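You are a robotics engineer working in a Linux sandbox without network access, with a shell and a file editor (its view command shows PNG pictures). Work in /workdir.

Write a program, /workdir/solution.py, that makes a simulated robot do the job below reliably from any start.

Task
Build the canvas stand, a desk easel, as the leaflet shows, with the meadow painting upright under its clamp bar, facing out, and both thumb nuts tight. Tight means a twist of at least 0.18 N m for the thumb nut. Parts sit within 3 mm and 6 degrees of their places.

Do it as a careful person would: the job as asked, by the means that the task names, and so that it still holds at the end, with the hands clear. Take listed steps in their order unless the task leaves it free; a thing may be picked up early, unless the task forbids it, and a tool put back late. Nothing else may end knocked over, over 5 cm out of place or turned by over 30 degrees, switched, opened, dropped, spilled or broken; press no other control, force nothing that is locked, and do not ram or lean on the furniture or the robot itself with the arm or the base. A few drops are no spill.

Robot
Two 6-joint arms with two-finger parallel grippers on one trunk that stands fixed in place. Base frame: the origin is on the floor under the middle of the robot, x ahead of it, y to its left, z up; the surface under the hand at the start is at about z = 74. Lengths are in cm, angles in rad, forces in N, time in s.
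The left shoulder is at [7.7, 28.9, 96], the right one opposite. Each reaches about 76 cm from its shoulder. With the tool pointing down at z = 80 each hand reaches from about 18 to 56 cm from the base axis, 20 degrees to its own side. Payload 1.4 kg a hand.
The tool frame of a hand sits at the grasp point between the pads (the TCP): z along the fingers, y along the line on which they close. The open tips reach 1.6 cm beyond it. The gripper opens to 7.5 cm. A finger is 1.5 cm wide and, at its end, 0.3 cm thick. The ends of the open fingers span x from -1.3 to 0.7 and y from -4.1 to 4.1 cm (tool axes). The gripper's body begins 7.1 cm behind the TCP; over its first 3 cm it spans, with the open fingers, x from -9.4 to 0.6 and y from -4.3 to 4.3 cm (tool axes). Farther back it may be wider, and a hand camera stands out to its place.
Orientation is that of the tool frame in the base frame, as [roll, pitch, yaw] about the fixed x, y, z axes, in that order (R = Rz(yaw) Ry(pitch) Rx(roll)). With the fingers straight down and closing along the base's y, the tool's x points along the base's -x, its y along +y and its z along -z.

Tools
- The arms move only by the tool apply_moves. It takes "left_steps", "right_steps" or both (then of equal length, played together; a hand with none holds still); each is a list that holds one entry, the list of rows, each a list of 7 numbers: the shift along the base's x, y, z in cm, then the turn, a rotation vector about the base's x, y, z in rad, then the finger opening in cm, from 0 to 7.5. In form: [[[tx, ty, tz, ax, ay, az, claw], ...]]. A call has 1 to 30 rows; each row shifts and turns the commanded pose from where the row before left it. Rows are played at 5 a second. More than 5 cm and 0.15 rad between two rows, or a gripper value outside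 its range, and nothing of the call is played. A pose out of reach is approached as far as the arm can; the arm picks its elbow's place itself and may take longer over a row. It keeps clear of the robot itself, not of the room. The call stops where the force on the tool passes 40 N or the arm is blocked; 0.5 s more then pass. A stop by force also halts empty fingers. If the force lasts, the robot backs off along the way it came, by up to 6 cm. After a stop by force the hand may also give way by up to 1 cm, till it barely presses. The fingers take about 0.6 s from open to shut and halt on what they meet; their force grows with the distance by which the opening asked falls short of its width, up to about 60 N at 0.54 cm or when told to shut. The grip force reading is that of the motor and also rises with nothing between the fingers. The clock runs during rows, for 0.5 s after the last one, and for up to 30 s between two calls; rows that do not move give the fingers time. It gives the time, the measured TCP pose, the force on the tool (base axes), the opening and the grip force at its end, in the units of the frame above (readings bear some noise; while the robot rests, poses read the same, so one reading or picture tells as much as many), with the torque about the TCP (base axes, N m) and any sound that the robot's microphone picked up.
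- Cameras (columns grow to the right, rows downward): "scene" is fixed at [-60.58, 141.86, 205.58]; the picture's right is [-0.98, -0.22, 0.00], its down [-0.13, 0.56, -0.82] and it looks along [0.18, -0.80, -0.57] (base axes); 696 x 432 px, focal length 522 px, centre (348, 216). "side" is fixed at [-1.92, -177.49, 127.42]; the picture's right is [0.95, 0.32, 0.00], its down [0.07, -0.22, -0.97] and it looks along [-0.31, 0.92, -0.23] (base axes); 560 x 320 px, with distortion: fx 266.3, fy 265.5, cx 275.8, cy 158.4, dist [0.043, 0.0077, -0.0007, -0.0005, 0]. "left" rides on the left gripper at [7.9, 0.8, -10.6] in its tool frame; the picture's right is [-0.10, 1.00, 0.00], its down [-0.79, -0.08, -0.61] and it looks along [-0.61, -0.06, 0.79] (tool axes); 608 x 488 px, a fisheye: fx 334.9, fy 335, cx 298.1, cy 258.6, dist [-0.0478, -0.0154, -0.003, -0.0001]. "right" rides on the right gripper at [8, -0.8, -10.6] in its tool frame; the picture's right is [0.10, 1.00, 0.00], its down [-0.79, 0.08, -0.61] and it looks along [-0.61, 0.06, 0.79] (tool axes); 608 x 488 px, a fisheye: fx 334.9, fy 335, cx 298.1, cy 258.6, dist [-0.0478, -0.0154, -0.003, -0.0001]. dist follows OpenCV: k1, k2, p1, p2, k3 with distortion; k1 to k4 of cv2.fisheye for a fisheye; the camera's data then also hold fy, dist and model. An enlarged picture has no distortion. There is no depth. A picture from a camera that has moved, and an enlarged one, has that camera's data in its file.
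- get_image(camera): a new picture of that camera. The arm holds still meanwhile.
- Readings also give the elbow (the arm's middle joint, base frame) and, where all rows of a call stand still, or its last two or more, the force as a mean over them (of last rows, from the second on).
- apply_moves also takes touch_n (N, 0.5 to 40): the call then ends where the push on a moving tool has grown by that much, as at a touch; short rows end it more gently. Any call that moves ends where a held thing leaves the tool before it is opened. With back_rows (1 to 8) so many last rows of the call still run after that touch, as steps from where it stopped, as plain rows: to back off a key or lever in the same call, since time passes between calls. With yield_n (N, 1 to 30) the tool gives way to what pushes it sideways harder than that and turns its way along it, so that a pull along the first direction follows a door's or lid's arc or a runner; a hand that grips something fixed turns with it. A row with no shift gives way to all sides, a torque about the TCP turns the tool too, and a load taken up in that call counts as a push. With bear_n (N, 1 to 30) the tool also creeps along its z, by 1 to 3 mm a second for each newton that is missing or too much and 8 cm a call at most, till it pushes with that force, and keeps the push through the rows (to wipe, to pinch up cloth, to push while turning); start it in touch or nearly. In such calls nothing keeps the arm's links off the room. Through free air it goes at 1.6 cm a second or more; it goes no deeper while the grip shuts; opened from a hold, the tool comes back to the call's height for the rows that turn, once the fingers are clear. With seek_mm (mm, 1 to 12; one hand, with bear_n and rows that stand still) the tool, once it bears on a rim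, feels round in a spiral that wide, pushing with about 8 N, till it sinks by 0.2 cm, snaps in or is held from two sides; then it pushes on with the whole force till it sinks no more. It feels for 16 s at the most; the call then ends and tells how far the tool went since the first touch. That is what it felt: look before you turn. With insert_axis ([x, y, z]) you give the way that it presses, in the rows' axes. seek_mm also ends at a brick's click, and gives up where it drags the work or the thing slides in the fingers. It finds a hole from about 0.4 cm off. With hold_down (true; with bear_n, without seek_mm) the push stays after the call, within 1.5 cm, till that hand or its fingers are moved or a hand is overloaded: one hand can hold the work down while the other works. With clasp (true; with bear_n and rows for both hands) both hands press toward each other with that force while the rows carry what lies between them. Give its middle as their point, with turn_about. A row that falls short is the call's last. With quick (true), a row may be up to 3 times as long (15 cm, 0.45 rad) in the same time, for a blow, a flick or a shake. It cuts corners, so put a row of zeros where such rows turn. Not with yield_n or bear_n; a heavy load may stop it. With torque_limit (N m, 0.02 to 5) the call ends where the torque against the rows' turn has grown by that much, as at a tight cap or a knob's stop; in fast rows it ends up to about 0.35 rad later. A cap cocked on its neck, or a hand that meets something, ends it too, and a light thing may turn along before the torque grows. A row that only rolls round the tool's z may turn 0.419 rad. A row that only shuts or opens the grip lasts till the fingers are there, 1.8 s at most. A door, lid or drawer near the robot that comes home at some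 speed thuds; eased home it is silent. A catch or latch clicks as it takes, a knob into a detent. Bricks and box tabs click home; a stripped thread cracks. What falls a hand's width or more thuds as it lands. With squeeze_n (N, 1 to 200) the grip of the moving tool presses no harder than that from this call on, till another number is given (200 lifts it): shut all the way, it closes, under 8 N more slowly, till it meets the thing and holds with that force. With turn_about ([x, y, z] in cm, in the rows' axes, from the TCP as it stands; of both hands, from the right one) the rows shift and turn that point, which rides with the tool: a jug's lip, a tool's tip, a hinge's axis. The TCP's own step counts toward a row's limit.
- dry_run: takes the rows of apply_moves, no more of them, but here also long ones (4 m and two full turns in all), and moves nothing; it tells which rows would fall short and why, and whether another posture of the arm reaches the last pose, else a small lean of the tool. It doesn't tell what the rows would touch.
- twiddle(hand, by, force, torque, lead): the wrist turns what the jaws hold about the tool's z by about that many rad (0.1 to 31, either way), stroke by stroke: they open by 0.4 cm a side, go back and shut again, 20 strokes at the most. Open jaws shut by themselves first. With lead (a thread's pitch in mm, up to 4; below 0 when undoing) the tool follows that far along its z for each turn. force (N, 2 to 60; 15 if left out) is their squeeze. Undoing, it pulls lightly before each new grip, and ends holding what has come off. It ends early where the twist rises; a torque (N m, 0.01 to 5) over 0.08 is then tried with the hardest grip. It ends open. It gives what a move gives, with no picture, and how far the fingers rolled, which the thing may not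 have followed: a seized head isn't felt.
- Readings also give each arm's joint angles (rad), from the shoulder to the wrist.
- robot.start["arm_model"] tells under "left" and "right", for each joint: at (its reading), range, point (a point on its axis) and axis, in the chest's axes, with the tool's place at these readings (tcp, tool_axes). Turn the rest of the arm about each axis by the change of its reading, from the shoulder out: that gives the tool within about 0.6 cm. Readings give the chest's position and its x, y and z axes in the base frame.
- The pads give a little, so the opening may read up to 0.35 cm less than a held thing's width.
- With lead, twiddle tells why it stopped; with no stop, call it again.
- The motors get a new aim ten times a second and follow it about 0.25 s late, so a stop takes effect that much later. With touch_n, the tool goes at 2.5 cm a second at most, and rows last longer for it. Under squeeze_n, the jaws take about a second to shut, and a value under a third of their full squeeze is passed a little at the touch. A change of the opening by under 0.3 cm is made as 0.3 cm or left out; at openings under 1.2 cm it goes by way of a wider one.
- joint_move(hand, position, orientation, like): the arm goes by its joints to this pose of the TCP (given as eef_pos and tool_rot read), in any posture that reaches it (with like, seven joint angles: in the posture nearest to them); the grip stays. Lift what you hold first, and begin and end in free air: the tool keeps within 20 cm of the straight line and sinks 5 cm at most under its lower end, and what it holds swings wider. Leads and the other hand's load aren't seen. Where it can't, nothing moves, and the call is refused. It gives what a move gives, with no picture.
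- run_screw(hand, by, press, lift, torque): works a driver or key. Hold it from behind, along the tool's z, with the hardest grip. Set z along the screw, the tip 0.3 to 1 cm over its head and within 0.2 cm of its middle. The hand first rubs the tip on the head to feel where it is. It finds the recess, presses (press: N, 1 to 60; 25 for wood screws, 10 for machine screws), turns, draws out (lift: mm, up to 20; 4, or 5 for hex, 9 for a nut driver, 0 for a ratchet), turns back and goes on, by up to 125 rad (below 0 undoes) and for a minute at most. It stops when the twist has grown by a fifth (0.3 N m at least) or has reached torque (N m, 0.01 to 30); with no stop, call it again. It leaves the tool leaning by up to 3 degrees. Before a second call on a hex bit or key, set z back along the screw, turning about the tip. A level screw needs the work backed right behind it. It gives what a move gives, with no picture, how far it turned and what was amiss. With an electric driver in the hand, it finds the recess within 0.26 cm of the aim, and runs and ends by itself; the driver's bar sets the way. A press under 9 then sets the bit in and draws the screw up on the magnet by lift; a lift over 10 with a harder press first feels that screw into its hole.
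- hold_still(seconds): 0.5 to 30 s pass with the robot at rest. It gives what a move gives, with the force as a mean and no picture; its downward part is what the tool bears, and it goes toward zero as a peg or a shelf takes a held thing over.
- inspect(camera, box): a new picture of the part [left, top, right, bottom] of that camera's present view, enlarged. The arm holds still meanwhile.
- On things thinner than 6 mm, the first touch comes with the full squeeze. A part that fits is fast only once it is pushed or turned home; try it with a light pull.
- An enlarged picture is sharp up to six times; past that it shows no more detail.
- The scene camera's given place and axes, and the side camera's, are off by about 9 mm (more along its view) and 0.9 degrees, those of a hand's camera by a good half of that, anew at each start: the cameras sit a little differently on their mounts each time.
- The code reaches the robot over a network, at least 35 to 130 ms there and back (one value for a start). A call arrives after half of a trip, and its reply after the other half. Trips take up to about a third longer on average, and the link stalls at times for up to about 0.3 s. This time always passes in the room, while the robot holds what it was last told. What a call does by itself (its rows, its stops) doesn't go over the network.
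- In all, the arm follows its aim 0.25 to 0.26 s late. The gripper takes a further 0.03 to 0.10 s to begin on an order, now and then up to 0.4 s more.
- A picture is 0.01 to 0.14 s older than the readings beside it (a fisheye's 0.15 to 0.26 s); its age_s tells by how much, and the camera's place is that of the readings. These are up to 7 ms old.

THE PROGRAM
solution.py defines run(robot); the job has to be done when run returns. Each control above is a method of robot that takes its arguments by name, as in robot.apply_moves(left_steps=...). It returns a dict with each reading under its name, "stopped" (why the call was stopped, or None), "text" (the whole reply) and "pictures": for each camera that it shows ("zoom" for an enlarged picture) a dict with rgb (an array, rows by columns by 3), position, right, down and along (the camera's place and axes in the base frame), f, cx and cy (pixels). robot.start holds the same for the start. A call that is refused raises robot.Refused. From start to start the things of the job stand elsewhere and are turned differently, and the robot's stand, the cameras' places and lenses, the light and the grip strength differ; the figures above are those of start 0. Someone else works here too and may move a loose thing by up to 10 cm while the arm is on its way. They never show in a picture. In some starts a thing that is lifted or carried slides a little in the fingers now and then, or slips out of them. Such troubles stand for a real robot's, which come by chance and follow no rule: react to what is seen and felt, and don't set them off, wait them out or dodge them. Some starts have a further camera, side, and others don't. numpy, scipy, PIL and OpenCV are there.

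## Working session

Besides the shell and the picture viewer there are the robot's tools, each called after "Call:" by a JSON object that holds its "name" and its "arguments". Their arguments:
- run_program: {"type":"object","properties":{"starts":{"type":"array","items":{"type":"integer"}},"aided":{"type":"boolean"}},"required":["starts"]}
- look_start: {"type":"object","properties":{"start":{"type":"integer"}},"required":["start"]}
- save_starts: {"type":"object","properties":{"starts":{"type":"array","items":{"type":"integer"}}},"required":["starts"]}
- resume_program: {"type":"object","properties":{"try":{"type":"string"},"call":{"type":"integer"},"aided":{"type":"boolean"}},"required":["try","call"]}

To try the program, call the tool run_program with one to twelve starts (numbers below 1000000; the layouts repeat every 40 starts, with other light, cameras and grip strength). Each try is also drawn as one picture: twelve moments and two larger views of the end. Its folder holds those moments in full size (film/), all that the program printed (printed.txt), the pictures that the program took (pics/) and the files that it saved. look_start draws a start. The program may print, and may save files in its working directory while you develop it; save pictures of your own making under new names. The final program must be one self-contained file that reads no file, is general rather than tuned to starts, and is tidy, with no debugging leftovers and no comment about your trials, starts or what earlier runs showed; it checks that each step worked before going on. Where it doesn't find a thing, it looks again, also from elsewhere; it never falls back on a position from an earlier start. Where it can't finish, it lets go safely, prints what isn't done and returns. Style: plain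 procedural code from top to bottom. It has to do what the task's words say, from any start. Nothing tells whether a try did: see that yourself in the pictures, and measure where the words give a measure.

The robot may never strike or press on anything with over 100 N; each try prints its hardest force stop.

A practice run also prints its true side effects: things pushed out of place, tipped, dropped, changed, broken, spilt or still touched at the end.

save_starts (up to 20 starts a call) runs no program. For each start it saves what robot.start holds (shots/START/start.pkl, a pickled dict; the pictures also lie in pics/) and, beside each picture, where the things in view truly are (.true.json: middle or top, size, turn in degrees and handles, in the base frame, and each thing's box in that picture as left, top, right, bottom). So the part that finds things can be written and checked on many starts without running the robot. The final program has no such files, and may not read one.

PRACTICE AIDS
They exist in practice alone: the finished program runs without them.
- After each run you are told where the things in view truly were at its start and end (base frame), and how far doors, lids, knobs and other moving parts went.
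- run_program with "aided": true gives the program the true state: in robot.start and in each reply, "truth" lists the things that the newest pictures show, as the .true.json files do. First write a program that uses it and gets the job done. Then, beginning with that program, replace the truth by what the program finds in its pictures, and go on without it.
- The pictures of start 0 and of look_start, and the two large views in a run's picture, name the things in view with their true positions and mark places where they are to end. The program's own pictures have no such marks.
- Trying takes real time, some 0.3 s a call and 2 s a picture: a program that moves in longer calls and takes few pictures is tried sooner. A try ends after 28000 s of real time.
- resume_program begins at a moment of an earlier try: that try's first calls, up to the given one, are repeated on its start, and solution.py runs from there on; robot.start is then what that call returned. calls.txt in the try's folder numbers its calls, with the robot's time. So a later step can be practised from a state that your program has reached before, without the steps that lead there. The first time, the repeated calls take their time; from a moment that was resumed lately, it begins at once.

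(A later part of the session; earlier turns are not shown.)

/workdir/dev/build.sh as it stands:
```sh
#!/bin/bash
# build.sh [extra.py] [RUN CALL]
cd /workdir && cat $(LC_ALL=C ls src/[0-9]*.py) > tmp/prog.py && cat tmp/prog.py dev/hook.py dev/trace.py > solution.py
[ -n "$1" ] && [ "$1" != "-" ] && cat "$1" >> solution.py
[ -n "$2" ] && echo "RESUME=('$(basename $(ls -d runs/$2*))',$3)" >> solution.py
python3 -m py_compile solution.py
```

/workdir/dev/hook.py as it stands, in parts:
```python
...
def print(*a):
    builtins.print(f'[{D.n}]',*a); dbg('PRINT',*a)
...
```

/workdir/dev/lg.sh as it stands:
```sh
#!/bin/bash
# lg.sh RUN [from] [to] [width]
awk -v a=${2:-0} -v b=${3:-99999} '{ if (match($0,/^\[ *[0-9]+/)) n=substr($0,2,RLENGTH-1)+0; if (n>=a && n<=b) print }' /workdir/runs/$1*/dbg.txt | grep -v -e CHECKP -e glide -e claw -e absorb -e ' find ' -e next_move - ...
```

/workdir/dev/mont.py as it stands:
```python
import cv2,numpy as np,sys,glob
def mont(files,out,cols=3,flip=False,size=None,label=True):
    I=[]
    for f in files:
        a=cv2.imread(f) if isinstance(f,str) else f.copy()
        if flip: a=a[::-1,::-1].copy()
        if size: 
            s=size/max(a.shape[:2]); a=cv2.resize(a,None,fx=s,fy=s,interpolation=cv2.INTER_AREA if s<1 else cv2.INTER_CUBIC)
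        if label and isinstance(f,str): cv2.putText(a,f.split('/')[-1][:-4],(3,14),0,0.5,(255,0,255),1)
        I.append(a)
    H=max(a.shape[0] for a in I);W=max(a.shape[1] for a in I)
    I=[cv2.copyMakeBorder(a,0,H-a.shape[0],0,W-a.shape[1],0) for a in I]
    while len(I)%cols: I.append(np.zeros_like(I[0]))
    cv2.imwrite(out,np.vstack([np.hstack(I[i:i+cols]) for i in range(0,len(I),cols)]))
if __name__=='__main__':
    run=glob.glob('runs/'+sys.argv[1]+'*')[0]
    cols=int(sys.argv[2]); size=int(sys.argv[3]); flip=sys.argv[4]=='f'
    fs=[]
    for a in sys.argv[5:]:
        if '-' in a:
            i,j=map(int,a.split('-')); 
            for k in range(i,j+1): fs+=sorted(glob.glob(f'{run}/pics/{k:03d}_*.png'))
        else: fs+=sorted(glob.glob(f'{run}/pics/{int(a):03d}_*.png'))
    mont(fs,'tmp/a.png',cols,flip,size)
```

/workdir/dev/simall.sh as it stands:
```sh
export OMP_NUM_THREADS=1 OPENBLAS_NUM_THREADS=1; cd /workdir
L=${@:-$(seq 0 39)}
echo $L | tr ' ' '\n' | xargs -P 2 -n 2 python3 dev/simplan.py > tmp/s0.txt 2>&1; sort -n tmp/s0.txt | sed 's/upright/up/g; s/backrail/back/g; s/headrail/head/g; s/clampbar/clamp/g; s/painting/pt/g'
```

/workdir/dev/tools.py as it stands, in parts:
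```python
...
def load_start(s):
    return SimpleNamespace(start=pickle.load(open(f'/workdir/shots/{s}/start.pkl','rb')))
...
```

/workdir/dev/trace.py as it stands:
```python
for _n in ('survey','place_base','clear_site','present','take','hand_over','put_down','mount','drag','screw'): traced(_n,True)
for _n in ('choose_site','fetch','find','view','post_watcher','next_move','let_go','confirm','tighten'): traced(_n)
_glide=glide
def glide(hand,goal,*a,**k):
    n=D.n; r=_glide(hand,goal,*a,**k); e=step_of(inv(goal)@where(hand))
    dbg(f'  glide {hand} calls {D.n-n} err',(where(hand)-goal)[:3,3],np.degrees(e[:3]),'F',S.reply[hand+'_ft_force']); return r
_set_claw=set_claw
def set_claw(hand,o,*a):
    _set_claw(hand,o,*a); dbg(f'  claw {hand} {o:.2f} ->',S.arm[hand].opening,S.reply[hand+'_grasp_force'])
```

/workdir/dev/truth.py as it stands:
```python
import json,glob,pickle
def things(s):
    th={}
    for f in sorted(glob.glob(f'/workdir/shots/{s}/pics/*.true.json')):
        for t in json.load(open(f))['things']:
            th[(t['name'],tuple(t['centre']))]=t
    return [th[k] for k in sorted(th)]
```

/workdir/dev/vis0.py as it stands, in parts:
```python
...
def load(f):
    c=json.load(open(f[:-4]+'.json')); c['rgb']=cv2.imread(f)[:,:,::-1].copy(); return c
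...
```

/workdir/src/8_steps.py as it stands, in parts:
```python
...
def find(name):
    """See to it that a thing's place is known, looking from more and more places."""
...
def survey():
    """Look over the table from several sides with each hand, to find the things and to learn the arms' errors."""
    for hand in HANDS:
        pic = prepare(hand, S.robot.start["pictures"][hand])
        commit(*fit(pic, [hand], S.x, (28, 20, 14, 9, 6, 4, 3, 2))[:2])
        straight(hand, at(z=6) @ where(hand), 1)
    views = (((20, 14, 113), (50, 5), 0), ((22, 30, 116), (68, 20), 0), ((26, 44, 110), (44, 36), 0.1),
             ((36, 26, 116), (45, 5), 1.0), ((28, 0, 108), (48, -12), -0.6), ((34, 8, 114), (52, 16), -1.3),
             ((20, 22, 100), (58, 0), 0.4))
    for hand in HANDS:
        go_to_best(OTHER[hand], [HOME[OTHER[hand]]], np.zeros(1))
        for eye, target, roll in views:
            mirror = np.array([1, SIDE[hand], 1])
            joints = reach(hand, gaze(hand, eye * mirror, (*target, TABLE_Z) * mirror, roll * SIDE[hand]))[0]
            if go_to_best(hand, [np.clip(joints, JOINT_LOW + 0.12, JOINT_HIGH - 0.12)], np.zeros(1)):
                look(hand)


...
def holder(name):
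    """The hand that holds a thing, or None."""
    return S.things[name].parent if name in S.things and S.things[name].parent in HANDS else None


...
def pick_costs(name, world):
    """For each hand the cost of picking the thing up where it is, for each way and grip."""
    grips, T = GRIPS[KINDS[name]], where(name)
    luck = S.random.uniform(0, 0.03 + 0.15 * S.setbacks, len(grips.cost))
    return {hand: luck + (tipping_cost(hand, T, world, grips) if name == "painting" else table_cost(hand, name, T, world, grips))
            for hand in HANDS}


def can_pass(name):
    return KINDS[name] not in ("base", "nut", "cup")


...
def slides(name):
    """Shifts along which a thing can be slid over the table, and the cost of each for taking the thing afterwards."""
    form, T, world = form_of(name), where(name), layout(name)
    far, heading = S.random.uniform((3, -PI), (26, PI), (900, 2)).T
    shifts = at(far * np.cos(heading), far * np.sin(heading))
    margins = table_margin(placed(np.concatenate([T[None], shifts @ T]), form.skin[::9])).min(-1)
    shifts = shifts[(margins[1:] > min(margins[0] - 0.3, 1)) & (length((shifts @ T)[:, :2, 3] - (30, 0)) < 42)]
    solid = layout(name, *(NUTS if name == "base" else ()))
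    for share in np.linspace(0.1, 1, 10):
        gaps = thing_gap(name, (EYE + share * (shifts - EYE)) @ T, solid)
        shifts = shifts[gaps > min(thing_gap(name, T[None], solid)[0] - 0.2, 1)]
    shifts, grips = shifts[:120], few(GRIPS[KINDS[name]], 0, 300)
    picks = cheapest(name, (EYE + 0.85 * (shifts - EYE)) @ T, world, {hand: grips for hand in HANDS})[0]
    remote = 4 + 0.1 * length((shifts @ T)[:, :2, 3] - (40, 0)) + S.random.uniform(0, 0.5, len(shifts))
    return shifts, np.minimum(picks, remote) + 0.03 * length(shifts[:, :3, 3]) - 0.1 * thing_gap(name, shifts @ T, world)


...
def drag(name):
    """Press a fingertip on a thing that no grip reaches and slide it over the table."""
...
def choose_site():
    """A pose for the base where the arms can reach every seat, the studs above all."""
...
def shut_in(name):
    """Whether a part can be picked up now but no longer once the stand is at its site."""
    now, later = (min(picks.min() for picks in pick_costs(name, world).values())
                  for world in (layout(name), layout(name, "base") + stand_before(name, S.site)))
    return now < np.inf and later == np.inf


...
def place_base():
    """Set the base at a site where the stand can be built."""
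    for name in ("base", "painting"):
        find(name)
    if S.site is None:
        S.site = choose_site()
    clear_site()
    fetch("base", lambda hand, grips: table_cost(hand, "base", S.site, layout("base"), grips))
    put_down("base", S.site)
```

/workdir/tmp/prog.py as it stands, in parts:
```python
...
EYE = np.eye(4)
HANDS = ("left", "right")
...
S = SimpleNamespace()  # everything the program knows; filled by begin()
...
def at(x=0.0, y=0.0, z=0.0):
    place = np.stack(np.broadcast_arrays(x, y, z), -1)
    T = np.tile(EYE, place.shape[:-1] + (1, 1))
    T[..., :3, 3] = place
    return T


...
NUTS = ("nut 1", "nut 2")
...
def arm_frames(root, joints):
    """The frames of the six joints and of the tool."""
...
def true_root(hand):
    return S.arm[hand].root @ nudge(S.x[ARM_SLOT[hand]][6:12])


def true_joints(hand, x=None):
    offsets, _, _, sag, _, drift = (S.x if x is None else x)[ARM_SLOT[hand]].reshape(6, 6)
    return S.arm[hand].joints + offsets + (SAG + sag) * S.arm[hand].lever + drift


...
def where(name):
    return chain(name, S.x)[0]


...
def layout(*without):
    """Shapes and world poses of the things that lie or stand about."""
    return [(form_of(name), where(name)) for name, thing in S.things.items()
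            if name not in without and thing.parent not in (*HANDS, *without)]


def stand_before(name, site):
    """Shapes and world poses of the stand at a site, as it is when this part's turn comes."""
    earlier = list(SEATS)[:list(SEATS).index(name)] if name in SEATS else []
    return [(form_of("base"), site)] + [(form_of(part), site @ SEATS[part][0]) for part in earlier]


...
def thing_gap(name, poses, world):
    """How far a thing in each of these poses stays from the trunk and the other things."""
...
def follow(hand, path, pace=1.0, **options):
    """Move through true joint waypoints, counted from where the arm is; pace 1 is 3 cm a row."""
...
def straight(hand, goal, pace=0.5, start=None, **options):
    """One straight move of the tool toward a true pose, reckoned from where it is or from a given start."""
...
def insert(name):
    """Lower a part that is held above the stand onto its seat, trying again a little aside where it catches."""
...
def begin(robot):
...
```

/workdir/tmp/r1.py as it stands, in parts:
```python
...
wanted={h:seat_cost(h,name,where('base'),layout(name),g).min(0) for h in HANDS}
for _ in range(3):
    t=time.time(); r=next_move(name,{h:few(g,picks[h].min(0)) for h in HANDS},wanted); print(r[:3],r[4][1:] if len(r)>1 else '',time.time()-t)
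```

View /workdir/tmp/a.png

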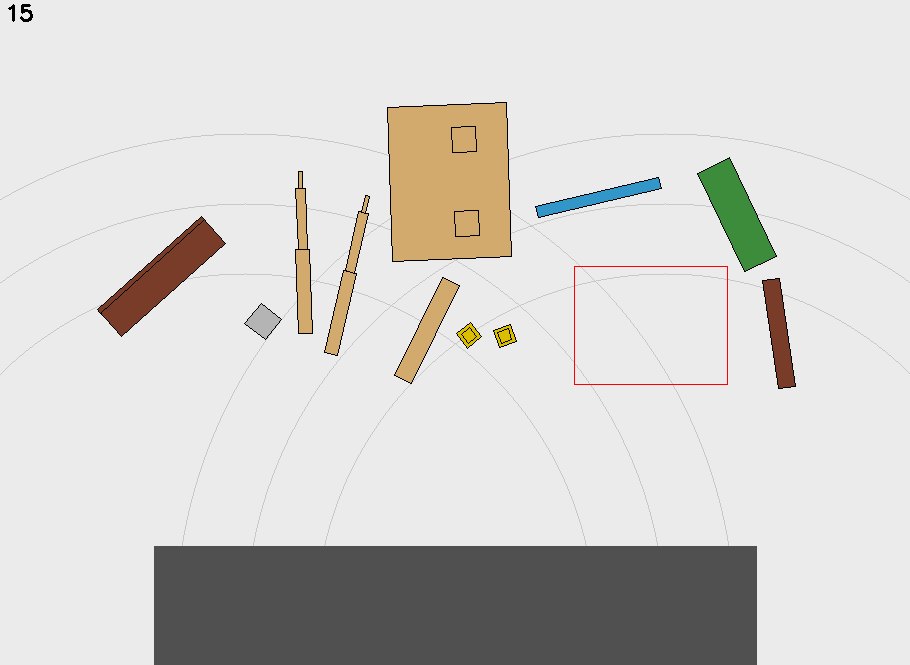

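```bash
cd /workdir; python3 - <<'E'
p='/workdir/src/8_steps.py'; s=open(p).read()
s=s.replace('''    solid = layout(name, *(NUTS if name == "base" else ()))
    for share in np.linspace(0.1, 1, 10):
        gaps = thing_gap(name, (EYE + share * (shifts - EYE)) @ T, solid)
        shifts = shifts[gaps > min(thing_gap(name, T[None], solid)[0] - 0.2, 1)]
''','''    for share in np.linspace(0.1, 1, 10):
        gaps = thing_gap(name, (EYE + share * (shifts - EYE)) @ T, world)
        shifts = shifts[gaps > min(thing_gap(name, T[None], world)[0] - 0.2, 1)]
''')
s=s.replace('''    now, later = (min(picks.min() for picks in pick_costs(name, world).values())
                  for world in (layout(name), layout(name, "base") + stand_before(name, S.site)))
    return now < np.inf and later == np.inf
''','''    return can_take(name, layout(name)) and not can_take(name, layout(name, "base") + stand_before(name, S.site))
''')
s=s.replace('''def can_pass(name):''','''def can_take(name, world):
    return min(picks.min() for picks in pick_costs(name, world).values()) < np.inf


def can_pass(name):''')
s=s.replace('''    if S.site is None:
        S.site = choose_site()
''','''    for _ in range(3):
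        if not holder("base") and not can_take("base", layout("base")):
            drag("base")
            find("base")
    if S.site is None:
        S.site = choose_site()
''')
open(p,'w').write(s)
E
dev/build.sh -; bash dev/simall.sh 15
```

```text
15 edge 38 site [ 48.5 -28. ] 90 L:base:drag[-8.1.]t39> R:back> R:clamp> R:head> R:base> L:up1^ L:up2^ L:ledge^^ R:pt~3 L:cup> 23s []
```

Call:
{"name": "run_program", "arguments": {"starts": [14,15], "aided": true}}

```text
start 14: the program ran to its end; ended at 7 s after 2 calls; force stops 0; side effects: none; picture: runs/022_start14/film.png
truly, at the start (base frame, cm): easel base middle [51.2, -4.4, 77.2], turned -90.0 degrees; easel upright middle [43.8, 11.7, 74.6], turned -94.0 degrees; easel upright middle [41.4, 18.6, 74.6], turned -82.0 degrees; easel ledge middle [46.9, 44.3, 75.0], turned 151.0 degrees; back rail middle [35.9, -16.4, 74.9], turned -98.0 degrees; clamp bar middle [50.6, -27.4, 75.0], turned 180.0 degrees; head rail middle [45.5, -46.0, 74.6], turned -158.0 degrees; poppy meadow painting middle [69.5, -23.1, 81.3], turned -88.0 degrees; small brush cup middle [38.4, 32.4, 76.1], turned -20.0 degrees; thumb nut middle [69.5, -1.2, 74.7], turned -109.0 degrees; thumb nut middle [30.8, 5.3, 74.7], turned 15.0 degrees; canvas rest middle [69.5, -23.1, 75.4], turned -88.0 degrees
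truly, at the end (base frame, cm): easel base middle [51.2, -4.4, 77.2], turned -90.0 degrees; easel upright middle [43.8, 11.7, 74.6], turned -94.0 degrees; easel upright middle [41.4, 18.6, 74.6], turned -82.0 degrees; easel ledge middle [46.9, 44.3, 75.0], turned 151.0 degrees; back rail middle [35.9, -16.4, 74.9], turned -98.0 degrees; clamp bar middle [50.6, -27.4, 75.0], turned 180.0 degrees; head rail middle [45.5, -46.0, 74.6], turned -158.0 degrees; poppy meadow painting middle [69.5, -23.1, 81.3], turned -88.0 degrees; small brush cup middle [38.4, 32.4, 76.1], turned -20.0 degrees; thumb nut middle [69.5, -1.2, 74.7], turned -109.0 degrees; thumb nut middle [30.8, 5.3, 74.7], turned 15.0 degrees
[0] Giving up: the left hand cannot reach there.
[2] Not done: upright 1, upright 2, ledge, back rail, painting, clamp bar, head rail, nut 1, nut 2, cup.
calls 2 clock 6.9 real 3

start 15: the program ran to its end; ended at 6 s after 2 calls; force stops 0; side effects: none; picture: runs/022_start15/film.png
truly, at the start (base frame, cm): easel base middle [69.0, 0.8, 77.2], turned -178.0 degrees; easel upright middle [55.7, 15.1, 74.6], turned -103.0 degrees; easel upright middle [58.9, 21.7, 74.6], turned -88.0 degrees; easel ledge middle [55.5, 41.9, 75.0], turned 132.0 degrees; back rail middle [50.9, -14.0, 74.9], turned 16.0 degrees; clamp bar middle [52.0, -24.0, 75.0], turned 5.0 degrees; head rail middle [51.7, -41.1, 74.6], turned 112.0 degrees; poppy meadow painting middle [66.8, -20.5, 81.3], turned -77.0 degrees; small brush cup middle [49.1, 27.4, 76.1], turned -129.0 degrees; thumb nut middle [47.1, -2.0, 74.7], turned 38.0 degrees; thumb nut middle [47.0, -7.1, 74.7], turned -71.0 degrees
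truly, at the end (base frame, cm): easel base middle [69.0, 0.8, 77.2], turned -178.0 degrees; easel upright middle [55.7, 15.1, 74.6], turned -103.0 degrees; easel upright middle [58.9, 21.7, 74.6], turned -88.0 degrees; easel ledge middle [55.5, 41.9, 75.0], turned 132.0 degrees; back rail middle [50.9, -14.0, 74.9], turned 16.0 degrees; clamp bar middle [52.0, -24.0, 75.0], turned 5.0 degrees; head rail middle [51.7, -41.1, 74.6], turned 112.0 degrees; poppy meadow painting middle [66.8, -20.5, 81.3], turned -77.0 degrees; small brush cup middle [49.1, 27.4, 76.1], turned -129.0 degrees; thumb nut middle [47.1, -2.0, 74.7], turned 38.0 degrees; thumb nut middle [47.0, -7.1, 74.7], turned -71.0 degrees
[0] Giving up: the left hand cannot reach there.
[2] Not done: upright 1, upright 2, ledge, back rail, painting, clamp bar, head rail, nut 1, nut 2, cup.
calls 2 clock 5.7 real 3
```

```bash
cd /workdir; python3 - <<'E'
p='/workdir/src/8_steps.py'; s=open(p).read()
s=s.replace('''        straight(hand, at(z=6) @ where(hand), 1)
''','''        follow(hand, [true_joints(hand) - (0, 0.15, 0.05, 0, 0, 0)])
''')
open(p,'w').write(s)
E
dev/build.sh -; python3 - <<'E'
import sys; sys.path.insert(0,'/workdir/dev')
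from tools import *
for s in range(0,40,5):
    begin(load_start(s))
    print([ (where(h)[:3,3].round(1), arm_frames(true_root(h),true_joints(h)-(0,0.15,0.05,0,0,0))[-1][:3,3].round(1)) for h in HANDS])
E
```

```text
[(array([32.1,  9.3, 96.4]), array([ 32.6,   9. , 102.3])), (array([ 30. , -14.8,  96.4]), array([ 30.6, -14.4, 101.6]))]
[(array([32. ,  9.3, 96.3]), array([ 32.5,   8.9, 102.3])), (array([ 25.1, -47.1,  96.4]), array([ 25.8, -47.5, 101.2]))]
[(array([ 27.1,  44.6, 100.9]), array([ 27. ,  44.6, 105.6])), (array([ 24.7, -47.3, 102.3]), array([ 24.4, -47.1, 107. ]))]
[(array([ 26.4,  45.4, 101.8]), array([ 26.2,  45.3, 106.5])), (array([ 25.6, -46.8,  96.3]), array([ 26.3, -47.2, 101.1]))]
[(array([34.5, 19.4, 96.4]), array([ 35.1,  19.1, 101.8])), (array([32. , -9.9, 96.4]), array([ 32.5,  -9.6, 102.3]))]
[(array([31.5, 10.9, 98.5]), array([ 31.7,  10.8, 104.2])), (array([ 31.8, -10.6,  96.3]), array([ 32.3, -10.3, 102.1]))]
[(array([31.2, 11.9, 96.4]), array([ 31.8,  11.6, 102. ])), (array([ 29.8, -15. ,  96.4]), array([ 30.4, -14.7, 101.6]))]
[(array([33.6, 20.5, 96.3]), array([ 34.3,  20.3, 101.6])), (array([ 29.2, -41. ,  96.1]), array([ 30. , -41.3, 100.9]))]
```

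Call:
{"name": "run_program", "arguments": {"starts": [14,15], "aided": true}}

```text
start 14: the program ran to its end; ended at 112 s after 34 calls; force stops 0; side effects: none; picture: runs/023_start14/film.png
truly, at the start (base frame, cm): easel base middle [51.2, -4.4, 77.2], turned -90.0 degrees; easel upright middle [43.8, 11.7, 74.6], turned -94.0 degrees; easel upright middle [41.4, 18.6, 74.6], turned -82.0 degrees; easel ledge middle [46.9, 44.3, 75.0], turned 151.0 degrees; back rail middle [35.9, -16.4, 74.9], turned -98.0 degrees; clamp bar middle [50.6, -27.4, 75.0], turned 180.0 degrees; head rail middle [45.5, -46.0, 74.6], turned -158.0 degrees; poppy meadow painting middle [69.5, -23.1, 81.3], turned -88.0 degrees; small brush cup middle [38.4, 32.4, 76.1], turned -20.0 degrees; thumb nut middle [69.5, -1.2, 74.7], turned -109.0 degrees; thumb nut middle [30.8, 5.3, 74.7], turned 15.0 degrees; canvas rest middle [69.5, -23.1, 75.4], turned -88.0 degrees
truly, at the end (base frame, cm): easel base middle [51.2, -4.4, 77.2], turned -90.0 degrees; easel upright middle [43.8, 11.7, 74.6], turned -94.0 degrees; easel upright middle [41.4, 18.6, 74.6], turned -82.0 degrees; easel ledge middle [46.9, 44.3, 75.0], turned 151.0 degrees; back rail middle [35.9, -16.4, 74.9], turned -98.0 degrees; clamp bar middle [50.6, -27.4, 75.0], turned 180.0 degrees; head rail middle [45.5, -46.0, 74.6], turned -158.0 degrees; poppy meadow painting middle [69.5, -23.1, 81.3], turned -88.0 degrees; small brush cup middle [38.4, 32.4, 76.1], turned -20.0 degrees; thumb nut middle [69.5, -1.2, 74.7], turned -109.0 degrees; thumb nut middle [30.8, 5.3, 74.7], turned 15.0 degrees
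[32] Setback: there is no room to build the stand within reach.
[32] Setback: there is no room to build the stand within reach.
[32] Setback: there is no room to build the stand within reach.
[32] Setback: there is no room to build the stand within reach.
[32] Setback: there is no room to build the stand within reach.
[32] Setback: there is no room to build the stand within reach.
[32] Setback: there is no room to build the stand within reach.
[32] Giving up: there were too many setbacks.
[34] Not done: upright 1, upright 2, ledge, back rail, painting, clamp bar, head rail, nut 1, nut 2, cup.
calls 34 clock 112.0 real 119

start 15: the program ran to its end; ended at 2719 s after 1550 calls; force stops 0; side effects: none; picture: runs/023_start15/film.png
truly, at the start (base frame, cm): easel base middle [69.0, 0.8, 77.2], turned -178.0 degrees; easel upright middle [55.7, 15.1, 74.6], turned -103.0 degrees; easel upright middle [58.9, 21.7, 74.6], turned -88.0 degrees; easel ledge middle [55.5, 41.9, 75.0], turned 132.0 degrees; back rail middle [50.9, -14.0, 74.9], turned 16.0 degrees; clamp bar middle [52.0, -24.0, 75.0], turned 5.0 degrees; head rail middle [51.7, -41.1, 74.6], turned 112.0 degrees; poppy meadow painting middle [66.8, -20.5, 81.3], turned -77.0 degrees; small brush cup middle [49.1, 27.4, 76.1], turned -129.0 degrees; thumb nut middle [47.1, -2.0, 74.7], turned 38.0 degrees; thumb nut middle [47.0, -7.1, 74.7], turned -71.0 degrees
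truly, at the end (base frame, cm): easel base middle [47.2, 23.5, 77.2], turned 91.0 degrees; easel upright middle [42.9, 17.4, 88.0], turned -89.0 degrees; easel upright middle [42.7, 29.4, 88.0], turned 91.0 degrees; easel ledge middle [45.5, 23.5, 81.5], turned 91.0 degrees; back rail middle [42.4, 23.4, 89.3], turned 91.0 degrees; clamp bar middle [42.6, 23.4, 94.9], turned 91.0 degrees; head rail middle [40.6, 23.3, 97.6], turned -89.0 degrees; poppy meadow painting middle [45.0, 23.3, 88.3], turned 91.0 degrees; small brush cup middle [52.8, 31.1, 78.3], turned 77.0 degrees; thumb nut middle [40.3, 29.3, 98.9], turned 141.0 degrees; thumb nut middle [40.5, 17.4, 98.9], turned -108.0 degrees
[62] Setback: there is no room to build the stand within reach.
[109] Setback: the upright 1 left the fingers.
[329] Setback: no free way was found for the right hand.
[667] Setback: the right hand cannot reach there.
[871] Setback: no suitable grip was found for the nut 1.
[944] Setback: the base was not found.
[1018] Setback: the base was not found.
[1091] Setback: the base was not found.
[1311] The nut 1 is tightened to about 0.39 N m.
[1427] The nut 2 is tightened to about 0.35 N m.
[1441] Setback: the cup left the fingers.
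[1550] The stand is built.
calls 1550 clock 2719.2 real 3225
```

```bash
cd /workdir; grep -n -e PRINT -e STOPPED -e '< mount' -e '< screw' -e '< place_base' -e '< survey' -e '< drag' runs/023_start15/dbg.txt | cut -c1-200; dev/lg.sh 023_start15 30 130 220
```

```text
30:[  32   74.5] < survey   60.2s
45:[  41   96.5] < drag base  18.8s
56:[  52  118.8] < drag base  20.4s
67:[  62  138.0] < drag base  15.4s
72:[  62  138.0] < place_base  TROUBLE there is no room to build the stand within reach
73:[  62  138.0] PRINT Setback: there is no room to build the stand within reach.
89:[  72  162.2] < drag base  18.5s
105:[  85  187.1] < drag base  16.2s
120:[  98  214.7] < drag base  15.6s
135:[ 108  235.6] STOPPED apply_moves stopped in row 4 (left hand): the held thing left the tool; the commanded pose is now the measured one
138:[ 109  236.6] < place_base  TROUBLE the upright 1 left the fingers
139:[ 109  236.6] PRINT Setback: the upright 1 left the fingers.
275:[ 214  394.7] < place_base   152.7s
342:[ 262  463.9] < mount upright 1  78.3s
421:[ 313  551.6] < mount upright 2  98.9s
457:[ 329  580.6] < mount ledge TROUBLE no free way was found for the right hand
458:[ 329  580.6] PRINT Setback: no free way was found for the right hand.
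588:[ 440  727.4] < mount ledge  232.5s
650:[ 485  791.3] < mount back rail  94.9s
745:[ 570  947.2] < mount painting  195.6s
788:[ 600  995.9] STOPPED apply_moves stopped in row 3 (right hand): the force on the tool changed by as much as was asked; the commanded pose now lies on the row's line, as far along as the tool got
825:[ 635 1034.8] STOPPED apply_moves stopped in row 4 (right hand): the force on the tool changed by as much as was asked; the commanded pose now lies on the row's line, as far along as the tool got
840:[ 649 1049.1] STOPPED apply_moves stopped in row 4 (right hand): the force on the tool changed by as much as was asked; the commanded pose now lies on the row's line, as far along as the tool got
860:[ 667 1069.8] < mount clamp bar TROUBLE the right hand cannot reach there
861:[ 667 1069.8] PRINT Setback: the right hand cannot reach there.
916:[ 709 1133.1] < mount clamp bar  79.8s
1003:[ 774 1216.2] < mount head rail  112.2s
1160:[ 871 1354.9] < mount nut 1 TROUBLE no suitable grip was found for the nut 1
1161:[ 871 1354.9] PRINT Setback: no suitable grip was found for the nut 1.
1284:[ 944 1517.3] PRINT Setback: the base was not found.
1407:[1018 1675.0] PRINT Setback: the base was not found.
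1530:[1091 1837.0] PRINT Setback: the base was not found.
1675:[1181 2013.0] < mount nut 1  107.1s
1750:[1311 2287.1] PRINT The nut 1 is tightened to about 0.39 N m.
1751:[1311 2287.1] < screw nut 1  364.7s
1828:[1360 2360.4] < mount nut 2  86.5s
1863:[1414 2512.5] STOPPED apply_moves stopped in row 8 (left hand): the torque grew by the amount asked; the commanded pose is now the measured one
1873:[1427 2526.8] PRINT The nut 2 is tightened to about 0.35 N m.
1874:[1427 2526.8] < screw nut 2  233.6s
1896:[1440 2548.8] STOPPED apply_moves stopped in row 6 (left hand): the held thing left the tool; the commanded pose is now the measured one
1898:[1441 2549.8] < mount cup TROUBLE the cup left the fingers
1899:[1441 2549.8] PRINT Setback: the cup left the fingers.
2045:[1548 2707.7] < mount cup  194.7s
2046:[1550 2719.2] PRINT The stand is built.
[  32   74.5] < survey   60.2s
[  32   74.5] > place_base 
[  32   74.5] > drag base
[  41   96.5] < drag base  18.8s
[  41   96.5] > drag base
[  52  118.8] < drag base  20.4s
[  52  118.8] > drag base
[  62  138.0] < drag base  15.4s
[  62  138.0] > choose_site 
[  62  138.0] < choose_site  TROUBLE there is no room to build the stand within reach
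[  62  138.0] < place_base  TROUBLE there is no room to build the stand within reach
[  62  138.0] PRINT Setback: there is no room to build the stand within reach.
[  62  138.0] > place_base 
[  62  138.0] > drag base
[  72  162.2] < drag base  18.5s
[  72  162.2] > view 
[  75  168.1] < view   4.6s
[  75  168.1] > drag base
[  85  187.1] < drag base  16.2s
[  85  187.1] > view 
[  88  194.0] < view   5.9s
[  88  194.0] > drag base
[  98  214.7] < drag base  15.6s
[  98  214.7] > choose_site 
[  98  214.7] < choose_site   5.6s
[  98  214.7] > clear_site 
[  98  214.7] > take left upright 1
[ 108  235.6] STOPPED apply_moves stopped in row 4 (left hand): the held thing left the tool; the commanded pose is now the measured one
[ 109  236.6] < clear_site  TROUBLE the upright 1 left the fingers
[ 109  236.6] < place_base  TROUBLE the upright 1 left the fingers
[ 109  236.6] PRINT Setback: the upright 1 left the fingers.
[ 109  236.6] > place_base 
[ 109  236.6] > clear_site 
[ 109  236.6] > take left upright 2
[ 121  249.2] > put_down upright 2
[ 130  263.7] > take left upright 1
```

View /workdir/runs/023_start15/film.png

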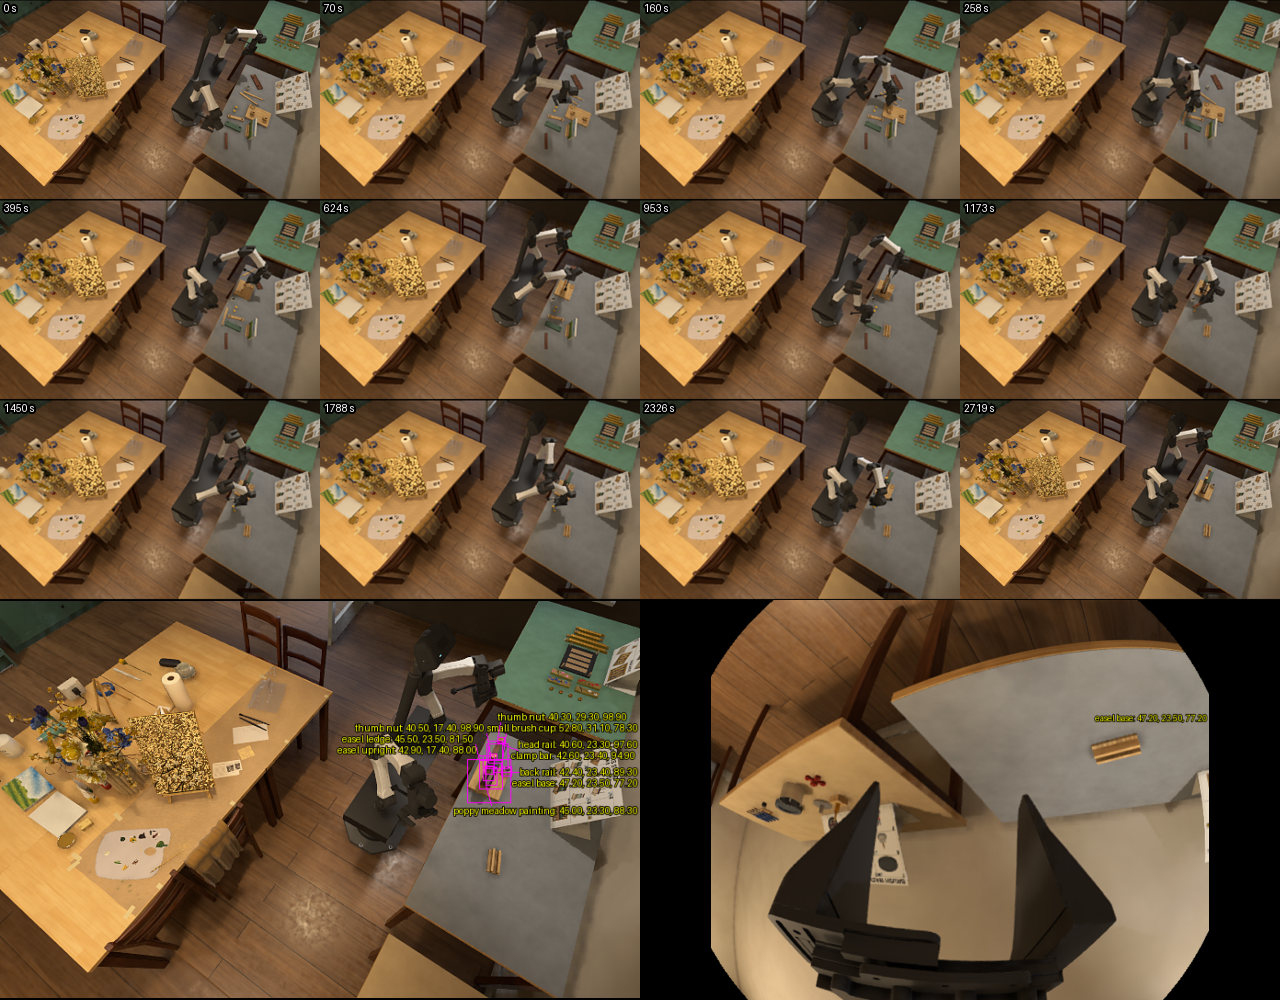

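```bash
cd /workdir; awk 'NR>=28 && NR<=140' runs/023_start15/dbg.txt | cut -c1-250 | grep -v -e ' find ' ; python3 - <<'E'
import pickle,numpy as np
L=pickle.load(open('runs/023_start15/log.pkl','rb'))
for n,name,kw,r in L:
    if 32<n<100 and ('bear_n' in kw):
        b=[t for t in r['truth'] if t['name']=='easel base']
        rows=np.array((kw.get('left_steps') or kw.get('right_steps'))[0]); h='left' if 'left_steps' in kw else 'right'
        print(n,h,len(rows),rows[:,:3].sum(0).round(1),r[h+'_eef_pos'],r[h+'_ft_force'],b and (b[0]['centre'],b[0]['yaw']),[l for l in r['text'].split('\n') if not l.startswith(('left_','right_','chest','clock','left j','right j'))])
E
```

```text
[  30   69.6] absorb right  leaflet=0.93/0.31 base=0.81/0.22 painting=0.91/0.19 rest=0.79/0.20 clamp bar=0.97/0.15 upright 1=0.75/0.22 upright 2=0.60/0.23 back rail=0.89/0.17 nut 1=0.81/0.17 nut 2=0.90/0.17 head rail=0.87/0.13 0.3s
[  32   74.5] absorb right  leaflet=0.96/0.55 base=0.84/0.46 painting=0.90/0.42 rest=0.77/0.43 ledge=0.79/0.51 clamp bar=0.97/0.38 upright 1=0.90/0.46 upright 2=0.89/0.48 back rail=0.97/0.40 cup=0.45/0.47 nut 1=0.90/0.41 nut 2=0.89/0.40 0.3s
[  32   74.5] < survey   60.2s
[  32   74.5] CHECKPOINT place_base  base:(1.3,0.3,-0.0) painting:(1.2,0.3,-0.0) rest:(1.1,0.3,-0.0) ledge:(1.3,0.7,-0.0) clamp bar:(1.0,0.3,0.0) upright 1:(1.1,0.6,-0.1) upright 2:(1.2,0.6,-0.1) back rail:(1.0,0.4,-0.0) cup:(1.2,0.7,0.0) nut 1:(1.1,
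[  32   74.5] > place_base 
[  32   74.5] CHECKPOINT drag base base:(1.3,0.3,-0.0) painting:(1.2,0.3,-0.0) rest:(1.1,0.3,-0.0) ledge:(1.3,0.7,-0.0) clamp bar:(1.0,0.3,0.0) upright 1:(1.1,0.6,-0.1) upright 2:(1.2,0.6,-0.1) back rail:(1.0,0.4,-0.0) cup:(1.2,0.7,0.0) nut 1:(1.1,0.
[  32   74.5] > drag base
[  34   82.0] absorb left  leaflet=0.67/0.15 base=0.70/0.29 painting=0.75/0.38 rest=0.82/0.37 clamp bar=0.93/0.40 upright 1=0.81/0.23 back rail=0.96/0.36 nut 1=0.82/0.31 nut 2=0.76/0.34 head rail=0.68/0.49 0.3s
[  35   83.6]   claw left 0.00 -> 0.0 41.6
[  36   85.9]   glide left calls 1 err [ 0.06 -0.05 -0.06] [-0.03  0.33  0.14] F [-2.8, 0.8, 1.7]
[  39   95.2]   glide left calls 1 err [-2.99 -0.   -2.7 ] [ 5.9   5.76 -1.6 ] F [3.8, -0.4, 2.1]
[  40   96.5]   claw left 7.50 -> 7.47 0.1
[  41   96.5] absorb left  leaflet=0.53/0.60 painting=0.84/0.62 rest=0.78/0.63 clamp bar=0.84/0.58 upright 1=0.89/0.45 back rail=0.83/0.50 nut 1=0.84/0.40 nut 2=0.82/0.43 head rail=0.54/0.71 base=0.71/2.68 0.8s
[  41   96.5] < drag base  18.8s
[  41   96.5] CHECKPOINT drag base base:(1.6,0.2,-0.0) painting:(1.2,0.3,-0.0) rest:(1.1,0.3,-0.0) ledge:(1.3,0.7,-0.0) clamp bar:(0.9,0.3,-0.0) upright 1:(1.1,0.7,-0.1) upright 2:(1.2,0.6,-0.1) back rail:(1.0,0.4,-0.0) cup:(1.2,0.7,0.0) nut 1:(1.1,0
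[  41   96.5] > drag base
[  43  102.3] absorb left  leaflet=0.87/0.38 base=0.65/0.49 painting=0.90/0.23 rest=0.86/0.23 upright 1=0.76/0.34 upright 2=0.59/0.24 back rail=0.89/0.14 0.8s
[  44  104.4]   claw left 0.00 -> 0.0 37.0
[  47  109.0]   glide left calls 3 err [-0.09  0.2   0.15] [-0.13 -0.01  0.29] F [-9.4, 8.4, 22.3]
[  50  117.7]   glide left calls 1 err [-3.23  0.55 -2.95] [-2.76  8.36  0.7 ] F [1.7, -1.6, -1.6]
[  51  118.8]   claw left 7.50 -> 7.43 0.1
[  52  118.8] absorb left  leaflet=0.57/0.53 painting=0.89/0.57 rest=0.80/0.59 clamp bar=0.89/0.52 upright 1=0.78/0.35 upright 2=0.58/0.40 back rail=0.95/0.45 nut 1=0.76/0.36 nut 2=0.81/0.38 base=0.58/1.88 0.7s
[  52  118.8] < drag base  20.4s
[  52  118.8] CHECKPOINT drag base base:(1.6,0.4,-0.0) painting:(1.2,0.3,-0.0) rest:(1.1,0.3,-0.0) ledge:(1.3,0.7,-0.0) clamp bar:(0.9,0.3,-0.0) upright 1:(0.9,0.6,-0.1) upright 2:(1.2,0.6,-0.1) back rail:(1.0,0.4,-0.0) cup:(1.2,0.7,0.0) nut 1:(1.1,0
[  52  118.8] > drag base
[  54  123.5] absorb left  leaflet=0.83/0.32 base=0.45/0.30 painting=0.89/0.35 rest=0.84/0.36 clamp bar=0.94/0.33 upright 1=0.79/0.26 upright 2=0.83/0.25 back rail=0.94/0.30 nut 1=0.80/0.27 0.8s
[  55  125.7]   claw left 0.00 -> 0.0 41.8
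[  57  129.0]   glide left calls 2 err [-0.05 -0.01  0.03] [0.12 0.07 0.28] F [-4.0, 2.5, 2.0]
[  60  136.8]   glide left calls 1 err [-3.31  0.92 -2.96] [ 0.96  8.89 -0.29] F [-0.3, 1.0, -1.7]
[  61  138.0]   claw left 7.50 -> 7.5 0.0
[  62  138.0] absorb left  leaflet=0.66/0.36 painting=0.58/0.46 rest=0.80/0.48 clamp bar=0.89/0.45 upright 1=0.84/0.31 upright 2=0.73/0.31 back rail=0.94/0.40 nut 1=0.85/0.33 nut 2=0.87/0.35 head rail=0.74/0.54 base=0.60/0.66 0.6s
[  62  138.0] < drag base  15.4s
[  62  138.0] > choose_site 
[  62  138.0] < choose_site  TROUBLE there is no room to build the stand within reach
[  62  138.0] < place_base  TROUBLE there is no room to build the stand within reach
[  62  138.0] PRINT Setback: there is no room to build the stand within reach.
[  62  138.0] CHECKPOINT place_base  leaflet:(-0.5,-0.2,-0.1) base:(1.5,0.3,-0.0) painting:(1.1,0.3,-0.0) rest:(1.1,0.3,-0.0) ledge:(1.3,0.7,-0.0) clamp bar:(0.9,0.3,-0.0) upright 1:(0.9,0.6,-0.1) upright 2:(1.2,0.6,-0.1) back rail:(1.0,0.4,-0.0) cup
[  62  138.0] > place_base 
[  62  138.0] CHECKPOINT drag base leaflet:(-0.5,-0.2,-0.1) base:(1.5,0.3,-0.0) painting:(1.1,0.3,-0.0) rest:(1.1,0.3,-0.0) ledge:(1.3,0.7,-0.0) clamp bar:(0.9,0.3,-0.0) upright 1:(0.9,0.6,-0.1) upright 2:(1.2,0.6,-0.1) back rail:(1.0,0.4,-0.0) cup:(
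[  62  138.0] > drag base
[  64  148.5] absorb left  leaflet=0.76/0.21 base=0.49/0.14 painting=0.93/0.07 rest=0.89/0.06 clamp bar=0.94/0.12 upright 1=0.83/0.09 upright 2=0.72/0.12 back rail=0.94/0.09 0.2s
[  65  150.1]   claw left 0.00 -> 0.0 41.8
[  67  153.6]   glide left calls 2 err [-0.03 -0.08  0.04] [ 0.1   0.11 -0.15] F [-3.1, 1.5, 0.7]
[  70  161.0]   glide left calls 1 err [-2.96  0.91 -2.97] [-4.93  6.93 -0.13] F [1.2, -0.4, -1.5]
[  71  162.2]   claw left 7.50 -> 7.49 0.1
[  72  162.2] absorb left  leaflet=0.76/0.22 painting=0.92/0.26 rest=0.83/0.27 ledge=0.26/0.19 clamp bar=0.92/0.23 upright 1=0.72/0.16 upright 2=0.47/0.17 back rail=0.95/0.19 nut 1=0.77/0.15 nut 2=0.83/0.16 base=0.48/0.80 0.8s
[  72  162.2]   discover base [0.39 0.49] base:(1.1,0.5,-0.0)
[  72  162.2] < drag base  18.5s
[  72  162.2] > view 
[  73  165.1]   claw left 7.50 -> 7.49 0.1
[  75  168.1] absorb left  leaflet=0.90/0.23 base=0.80/0.21 painting=0.96/0.26 rest=0.94/0.26 ledge=0.88/0.20 clamp bar=0.95/0.24 upright 1=0.53/0.15 upright 2=0.54/0.17 back rail=0.92/0.20 cup=0.95/0.15 nut 1=0.85/0.16 nut 2=0.84/0.17 0.3s
[  75  168.1] < view   4.6s
[  75  168.1] CHECKPOINT drag base leaflet:(-0.5,-0.2,-0.1) base:(1.1,0.4,-0.0) painting:(1.1,0.2,-0.0) rest:(1.0,0.3,-0.0) ledge:(1.4,0.7,-0.0) clamp bar:(0.9,0.3,-0.0) upright 1:(1.0,0.6,-0.1) upright 2:(1.3,0.6,-0.1) back rail:(1.0,0.4,-0.0) cup:(
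[  75  168.1] > drag base
[  77  173.2] absorb left  leaflet=0.85/0.16 base=0.62/0.15 painting=0.84/0.17 rest=0.79/0.18 upright 1=0.78/0.13 upright 2=0.66/0.14 back rail=0.92/0.15 0.2s
[  78  174.8]   claw left 0.00 -> 0.0 41.5
[  80  178.3]   glide left calls 2 err [0.12 0.02 0.04] [-0.02 -0.29 -0.03] F [2.6, -1.0, 3.1]
[  83  185.9]   glide left calls 1 err [-3.35  1.47 -3.06] [-4.31  8.06  1.82] F [-0.9, 0.8, -1.1]
[  84  187.1]   claw left 7.50 -> 7.47 0.0
[  85  187.1] absorb left  leaflet=0.82/0.43 painting=0.92/0.40 rest=0.84/0.41 clamp bar=0.88/0.37 upright 1=0.76/0.26 upright 2=0.58/0.28 back rail=0.93/0.32 nut 1=0.78/0.25 base=0.53/2.38 0.7s
[  85  187.1]   discover base [0.37 0.42] base:(1.4,0.5,-0.0)
[  85  187.1] < drag base  16.2s
[  85  187.1] > view 
[  86  190.2]   claw left 7.50 -> 7.47 0.0
[  88  194.0] absorb left  leaflet=0.79/0.28 base=0.73/0.15 painting=0.94/0.09 rest=0.89/0.11 ledge=0.91/0.21 upright 1=0.81/0.15 upright 2=0.79/0.18 cup=0.82/0.17 0.2s
[  88  194.0] < view   5.9s
[  88  194.0] CHECKPOINT drag base leaflet:(-0.4,-0.2,-0.1) base:(1.4,0.3,-0.0) painting:(1.1,0.2,-0.0) rest:(1.0,0.2,-0.0) ledge:(1.4,0.7,-0.0) clamp bar:(0.9,0.3,-0.0) upright 1:(1.0,0.6,-0.1) upright 2:(1.3,0.6,-0.1) back rail:(1.0,0.4,-0.0) cup:(
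[  88  194.0] > drag base
[  90  201.8] absorb left  base=0.55/0.22 painting=0.79/0.26 rest=0.95/0.26 clamp bar=0.95/0.23 upright 1=0.81/0.18 back rail=0.80/0.20 nut 1=0.27/0.16 head rail=0.16/0.27 0.3s
[  91  203.6]   claw left 0.00 -> 0.0 42.0
[  93  207.1]   glide left calls 2 err [ 0.04  0.08 -0.02] [ 0.11  0.13 -0.05] F [-0.4, 1.0, 1.5]
[  96  213.6]   glide left calls 1 err [-2.66 -0.14 -2.4 ] [ 7.29 -1.11 -1.03] F [-0.1, 0.0, -2.0]
[  97  214.7]   claw left 7.50 -> 7.5 0.0
[  98  214.7] absorb left  clamp bar=0.76/0.16 upright 1=0.85/0.17 back rail=0.91/0.16 nut 2=0.80/0.15 head rail=0.01/0.17 base=0.66/0.86 0.7s
[  98  214.7] < drag base  15.6s
[  98  214.7] > choose_site 
[  98  214.7] < choose_site   5.6s
[  98  214.7] CHECKPOINT clear_site  base:(1.2,0.4,-0.0) painting:(1.1,0.2,-0.0) rest:(1.0,0.2,-0.0) ledge:(1.4,0.7,-0.0) clamp bar:(0.9,0.3,-0.0) upright 1:(1.0,0.6,-0.1) upright 2:(1.3,0.6,-0.1) back rail:(1.0,0.4,-0.0) cup:(1.3,0.7,0.0) nut 1:(1.1
[  98  214.7] > clear_site 
[  98  214.7] CHECKPOINT take left upright 1 base:(1.2,0.4,-0.0) painting:(1.1,0.2,-0.0) rest:(1.0,0.2,-0.0) ledge:(1.4,0.7,-0.0) clamp bar:(0.9,0.3,-0.0) upright 1:(1.0,0.6,-0.1) upright 2:(1.3,0.6,-0.1) back rail:(1.0,0.4,-0.0) cup:(1.3,0.7,0.0) nu
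[  98  214.7] > take left upright 1
[  99  224.1]   claw left 3.80 -> 3.8 0.1
[ 101  228.1] absorb left  leaflet=0.90/0.19 base=0.57/0.16 painting=0.90/0.22 rest=0.92/0.22 ledge=0.92/0.08 clamp bar=0.89/0.21 upright 1=0.93/0.10 upright 2=0.91/0.10 back rail=0.94/0.17 cup=0.74/0.07 nut 1=0.82/0.13 nut 2=0.73/0.15 0.3s
[ 104  231.8]   glide left calls 3 err [-0.01 -0.05 -0.13] [ 0.12 -0.03 -0.16] F [0.1, -0.6, 0.1]
[ 105  231.8] absorb left  leaflet=0.84/0.14 base=0.57/0.12 painting=0.95/0.13 rest=0.89/0.15 ledge=0.72/0.12 clamp bar=0.68/0.15 upright 1=0.90/0.11 upright 2=0.75/0.11 back rail=0.82/0.13 cup=0.52/0.09 nut 1=0.61/0.12 0.3s
[ 106  233.2]   glide left calls 1 err [-0.08  0.04  0.09] [ 0.   -0.02 -0.17] F [-3.7, 1.6, 1.5]
[ 107  234.4]   claw left 0.00 -> 1.88 53.7
[ 108  235.6] STOPPED apply_moves stopped in row 4 (left hand): the held thing left the tool; the commanded pose is now the measured one
[ 109  236.6] < take left upright 1 TROUBLE the upright 1 left the fingers
[ 109  236.6] < clear_site  TROUBLE the upright 1 left the fingers
[ 109  236.6] < place_base  TROUBLE the upright 1 left the fingers
[ 109  236.6] PRINT Setback: the upright 1 left the fingers.
[ 109  236.6] CHECKPOINT place_base  leaflet:(-0.4,-0.3,-0.1) base:(1.2,0.3,-0.0) painting:(1.1,0.2,-0.0) rest:(1.0,0.2,-0.0) ledge:(1.5,0.7,-0.0) clamp bar:(0.9,0.3,-0.0) upright 2:(1.3,0.6,-0.1) back rail:(1.0,0.4,-0.0) cup:(1.3,0.7,-0.0) nut 1:(1.
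37 left 8 [0. 0. 0.] [61.49, 5.45, 77.12] [-10.1, 4.8, 11.7] ([69.0, 0.8, 77.2], -178.0) []
38 left 26 [-8.1 -1.3 -0. ] [57.98, 4.01, 76.61] [5.3, 4.7, 10.7] ([68.2, 0.3, 77.2], -175.0) []
48 left 8 [0. 0. 0.] [60.1, 4.67, 77.94] [-4.4, 5.2, 11.5] ([66.9, 0.9, 77.2], -174.0) []
49 left 23 [-6.2  0.9 -0. ] [57.44, 4.45, 76.84] [2.7, 3.6, 11.0] ([66.9, 0.9, 77.2], -174.0) []
58 left 8 [0. 0. 0.] [57.82, 5.71, 77.37] [-6.9, 3.5, 11.6] ([65.4, 1.2, 77.2], -172.0) []
59 left 19 [-4.6  0.6 -0. ] [56.77, 5.5, 76.92] [3.1, 2.0, 11.5] ([65.4, 1.2, 77.2], -172.0) []
68 left 8 [0. 0. 0.] [57.26, 4.74, 77.24] [-7.9, 3.9, 12.4] ([65.1, 1.3, 77.2], -171.0) []
69 left 17 [-4.5  0.5 -0. ] [55.99, 4.56, 76.9] [1.7, 3.6, 12.1] ([65.1, 1.3, 77.2], -171.0) []
81 left 8 [0. 0. 0.] [60.67, 5.79, 77.35] [-4.5, 1.8, 10.1] ([64.7, 1.3, 77.2], -171.0) []
82 left 18 [-4.2 -0.2 -0. ] [59.17, 4.41, 77.01] [2.8, -1.1, 11.2] ([64.7, 1.3, 77.2], -171.0) []
94 left 8 [0. 0. 0.] [55.61, 6.56, 77.2] [-3.2, 0.0, 13.1] ([63.6, 2.0, 77.2], -171.0) []
95 left 12 [-3.2 -1.  -0. ] [54.73, 5.88, 76.98] [3.1, 1.1, 10.3] ([63.6, 2.0, 77.2], -171.0) []
```

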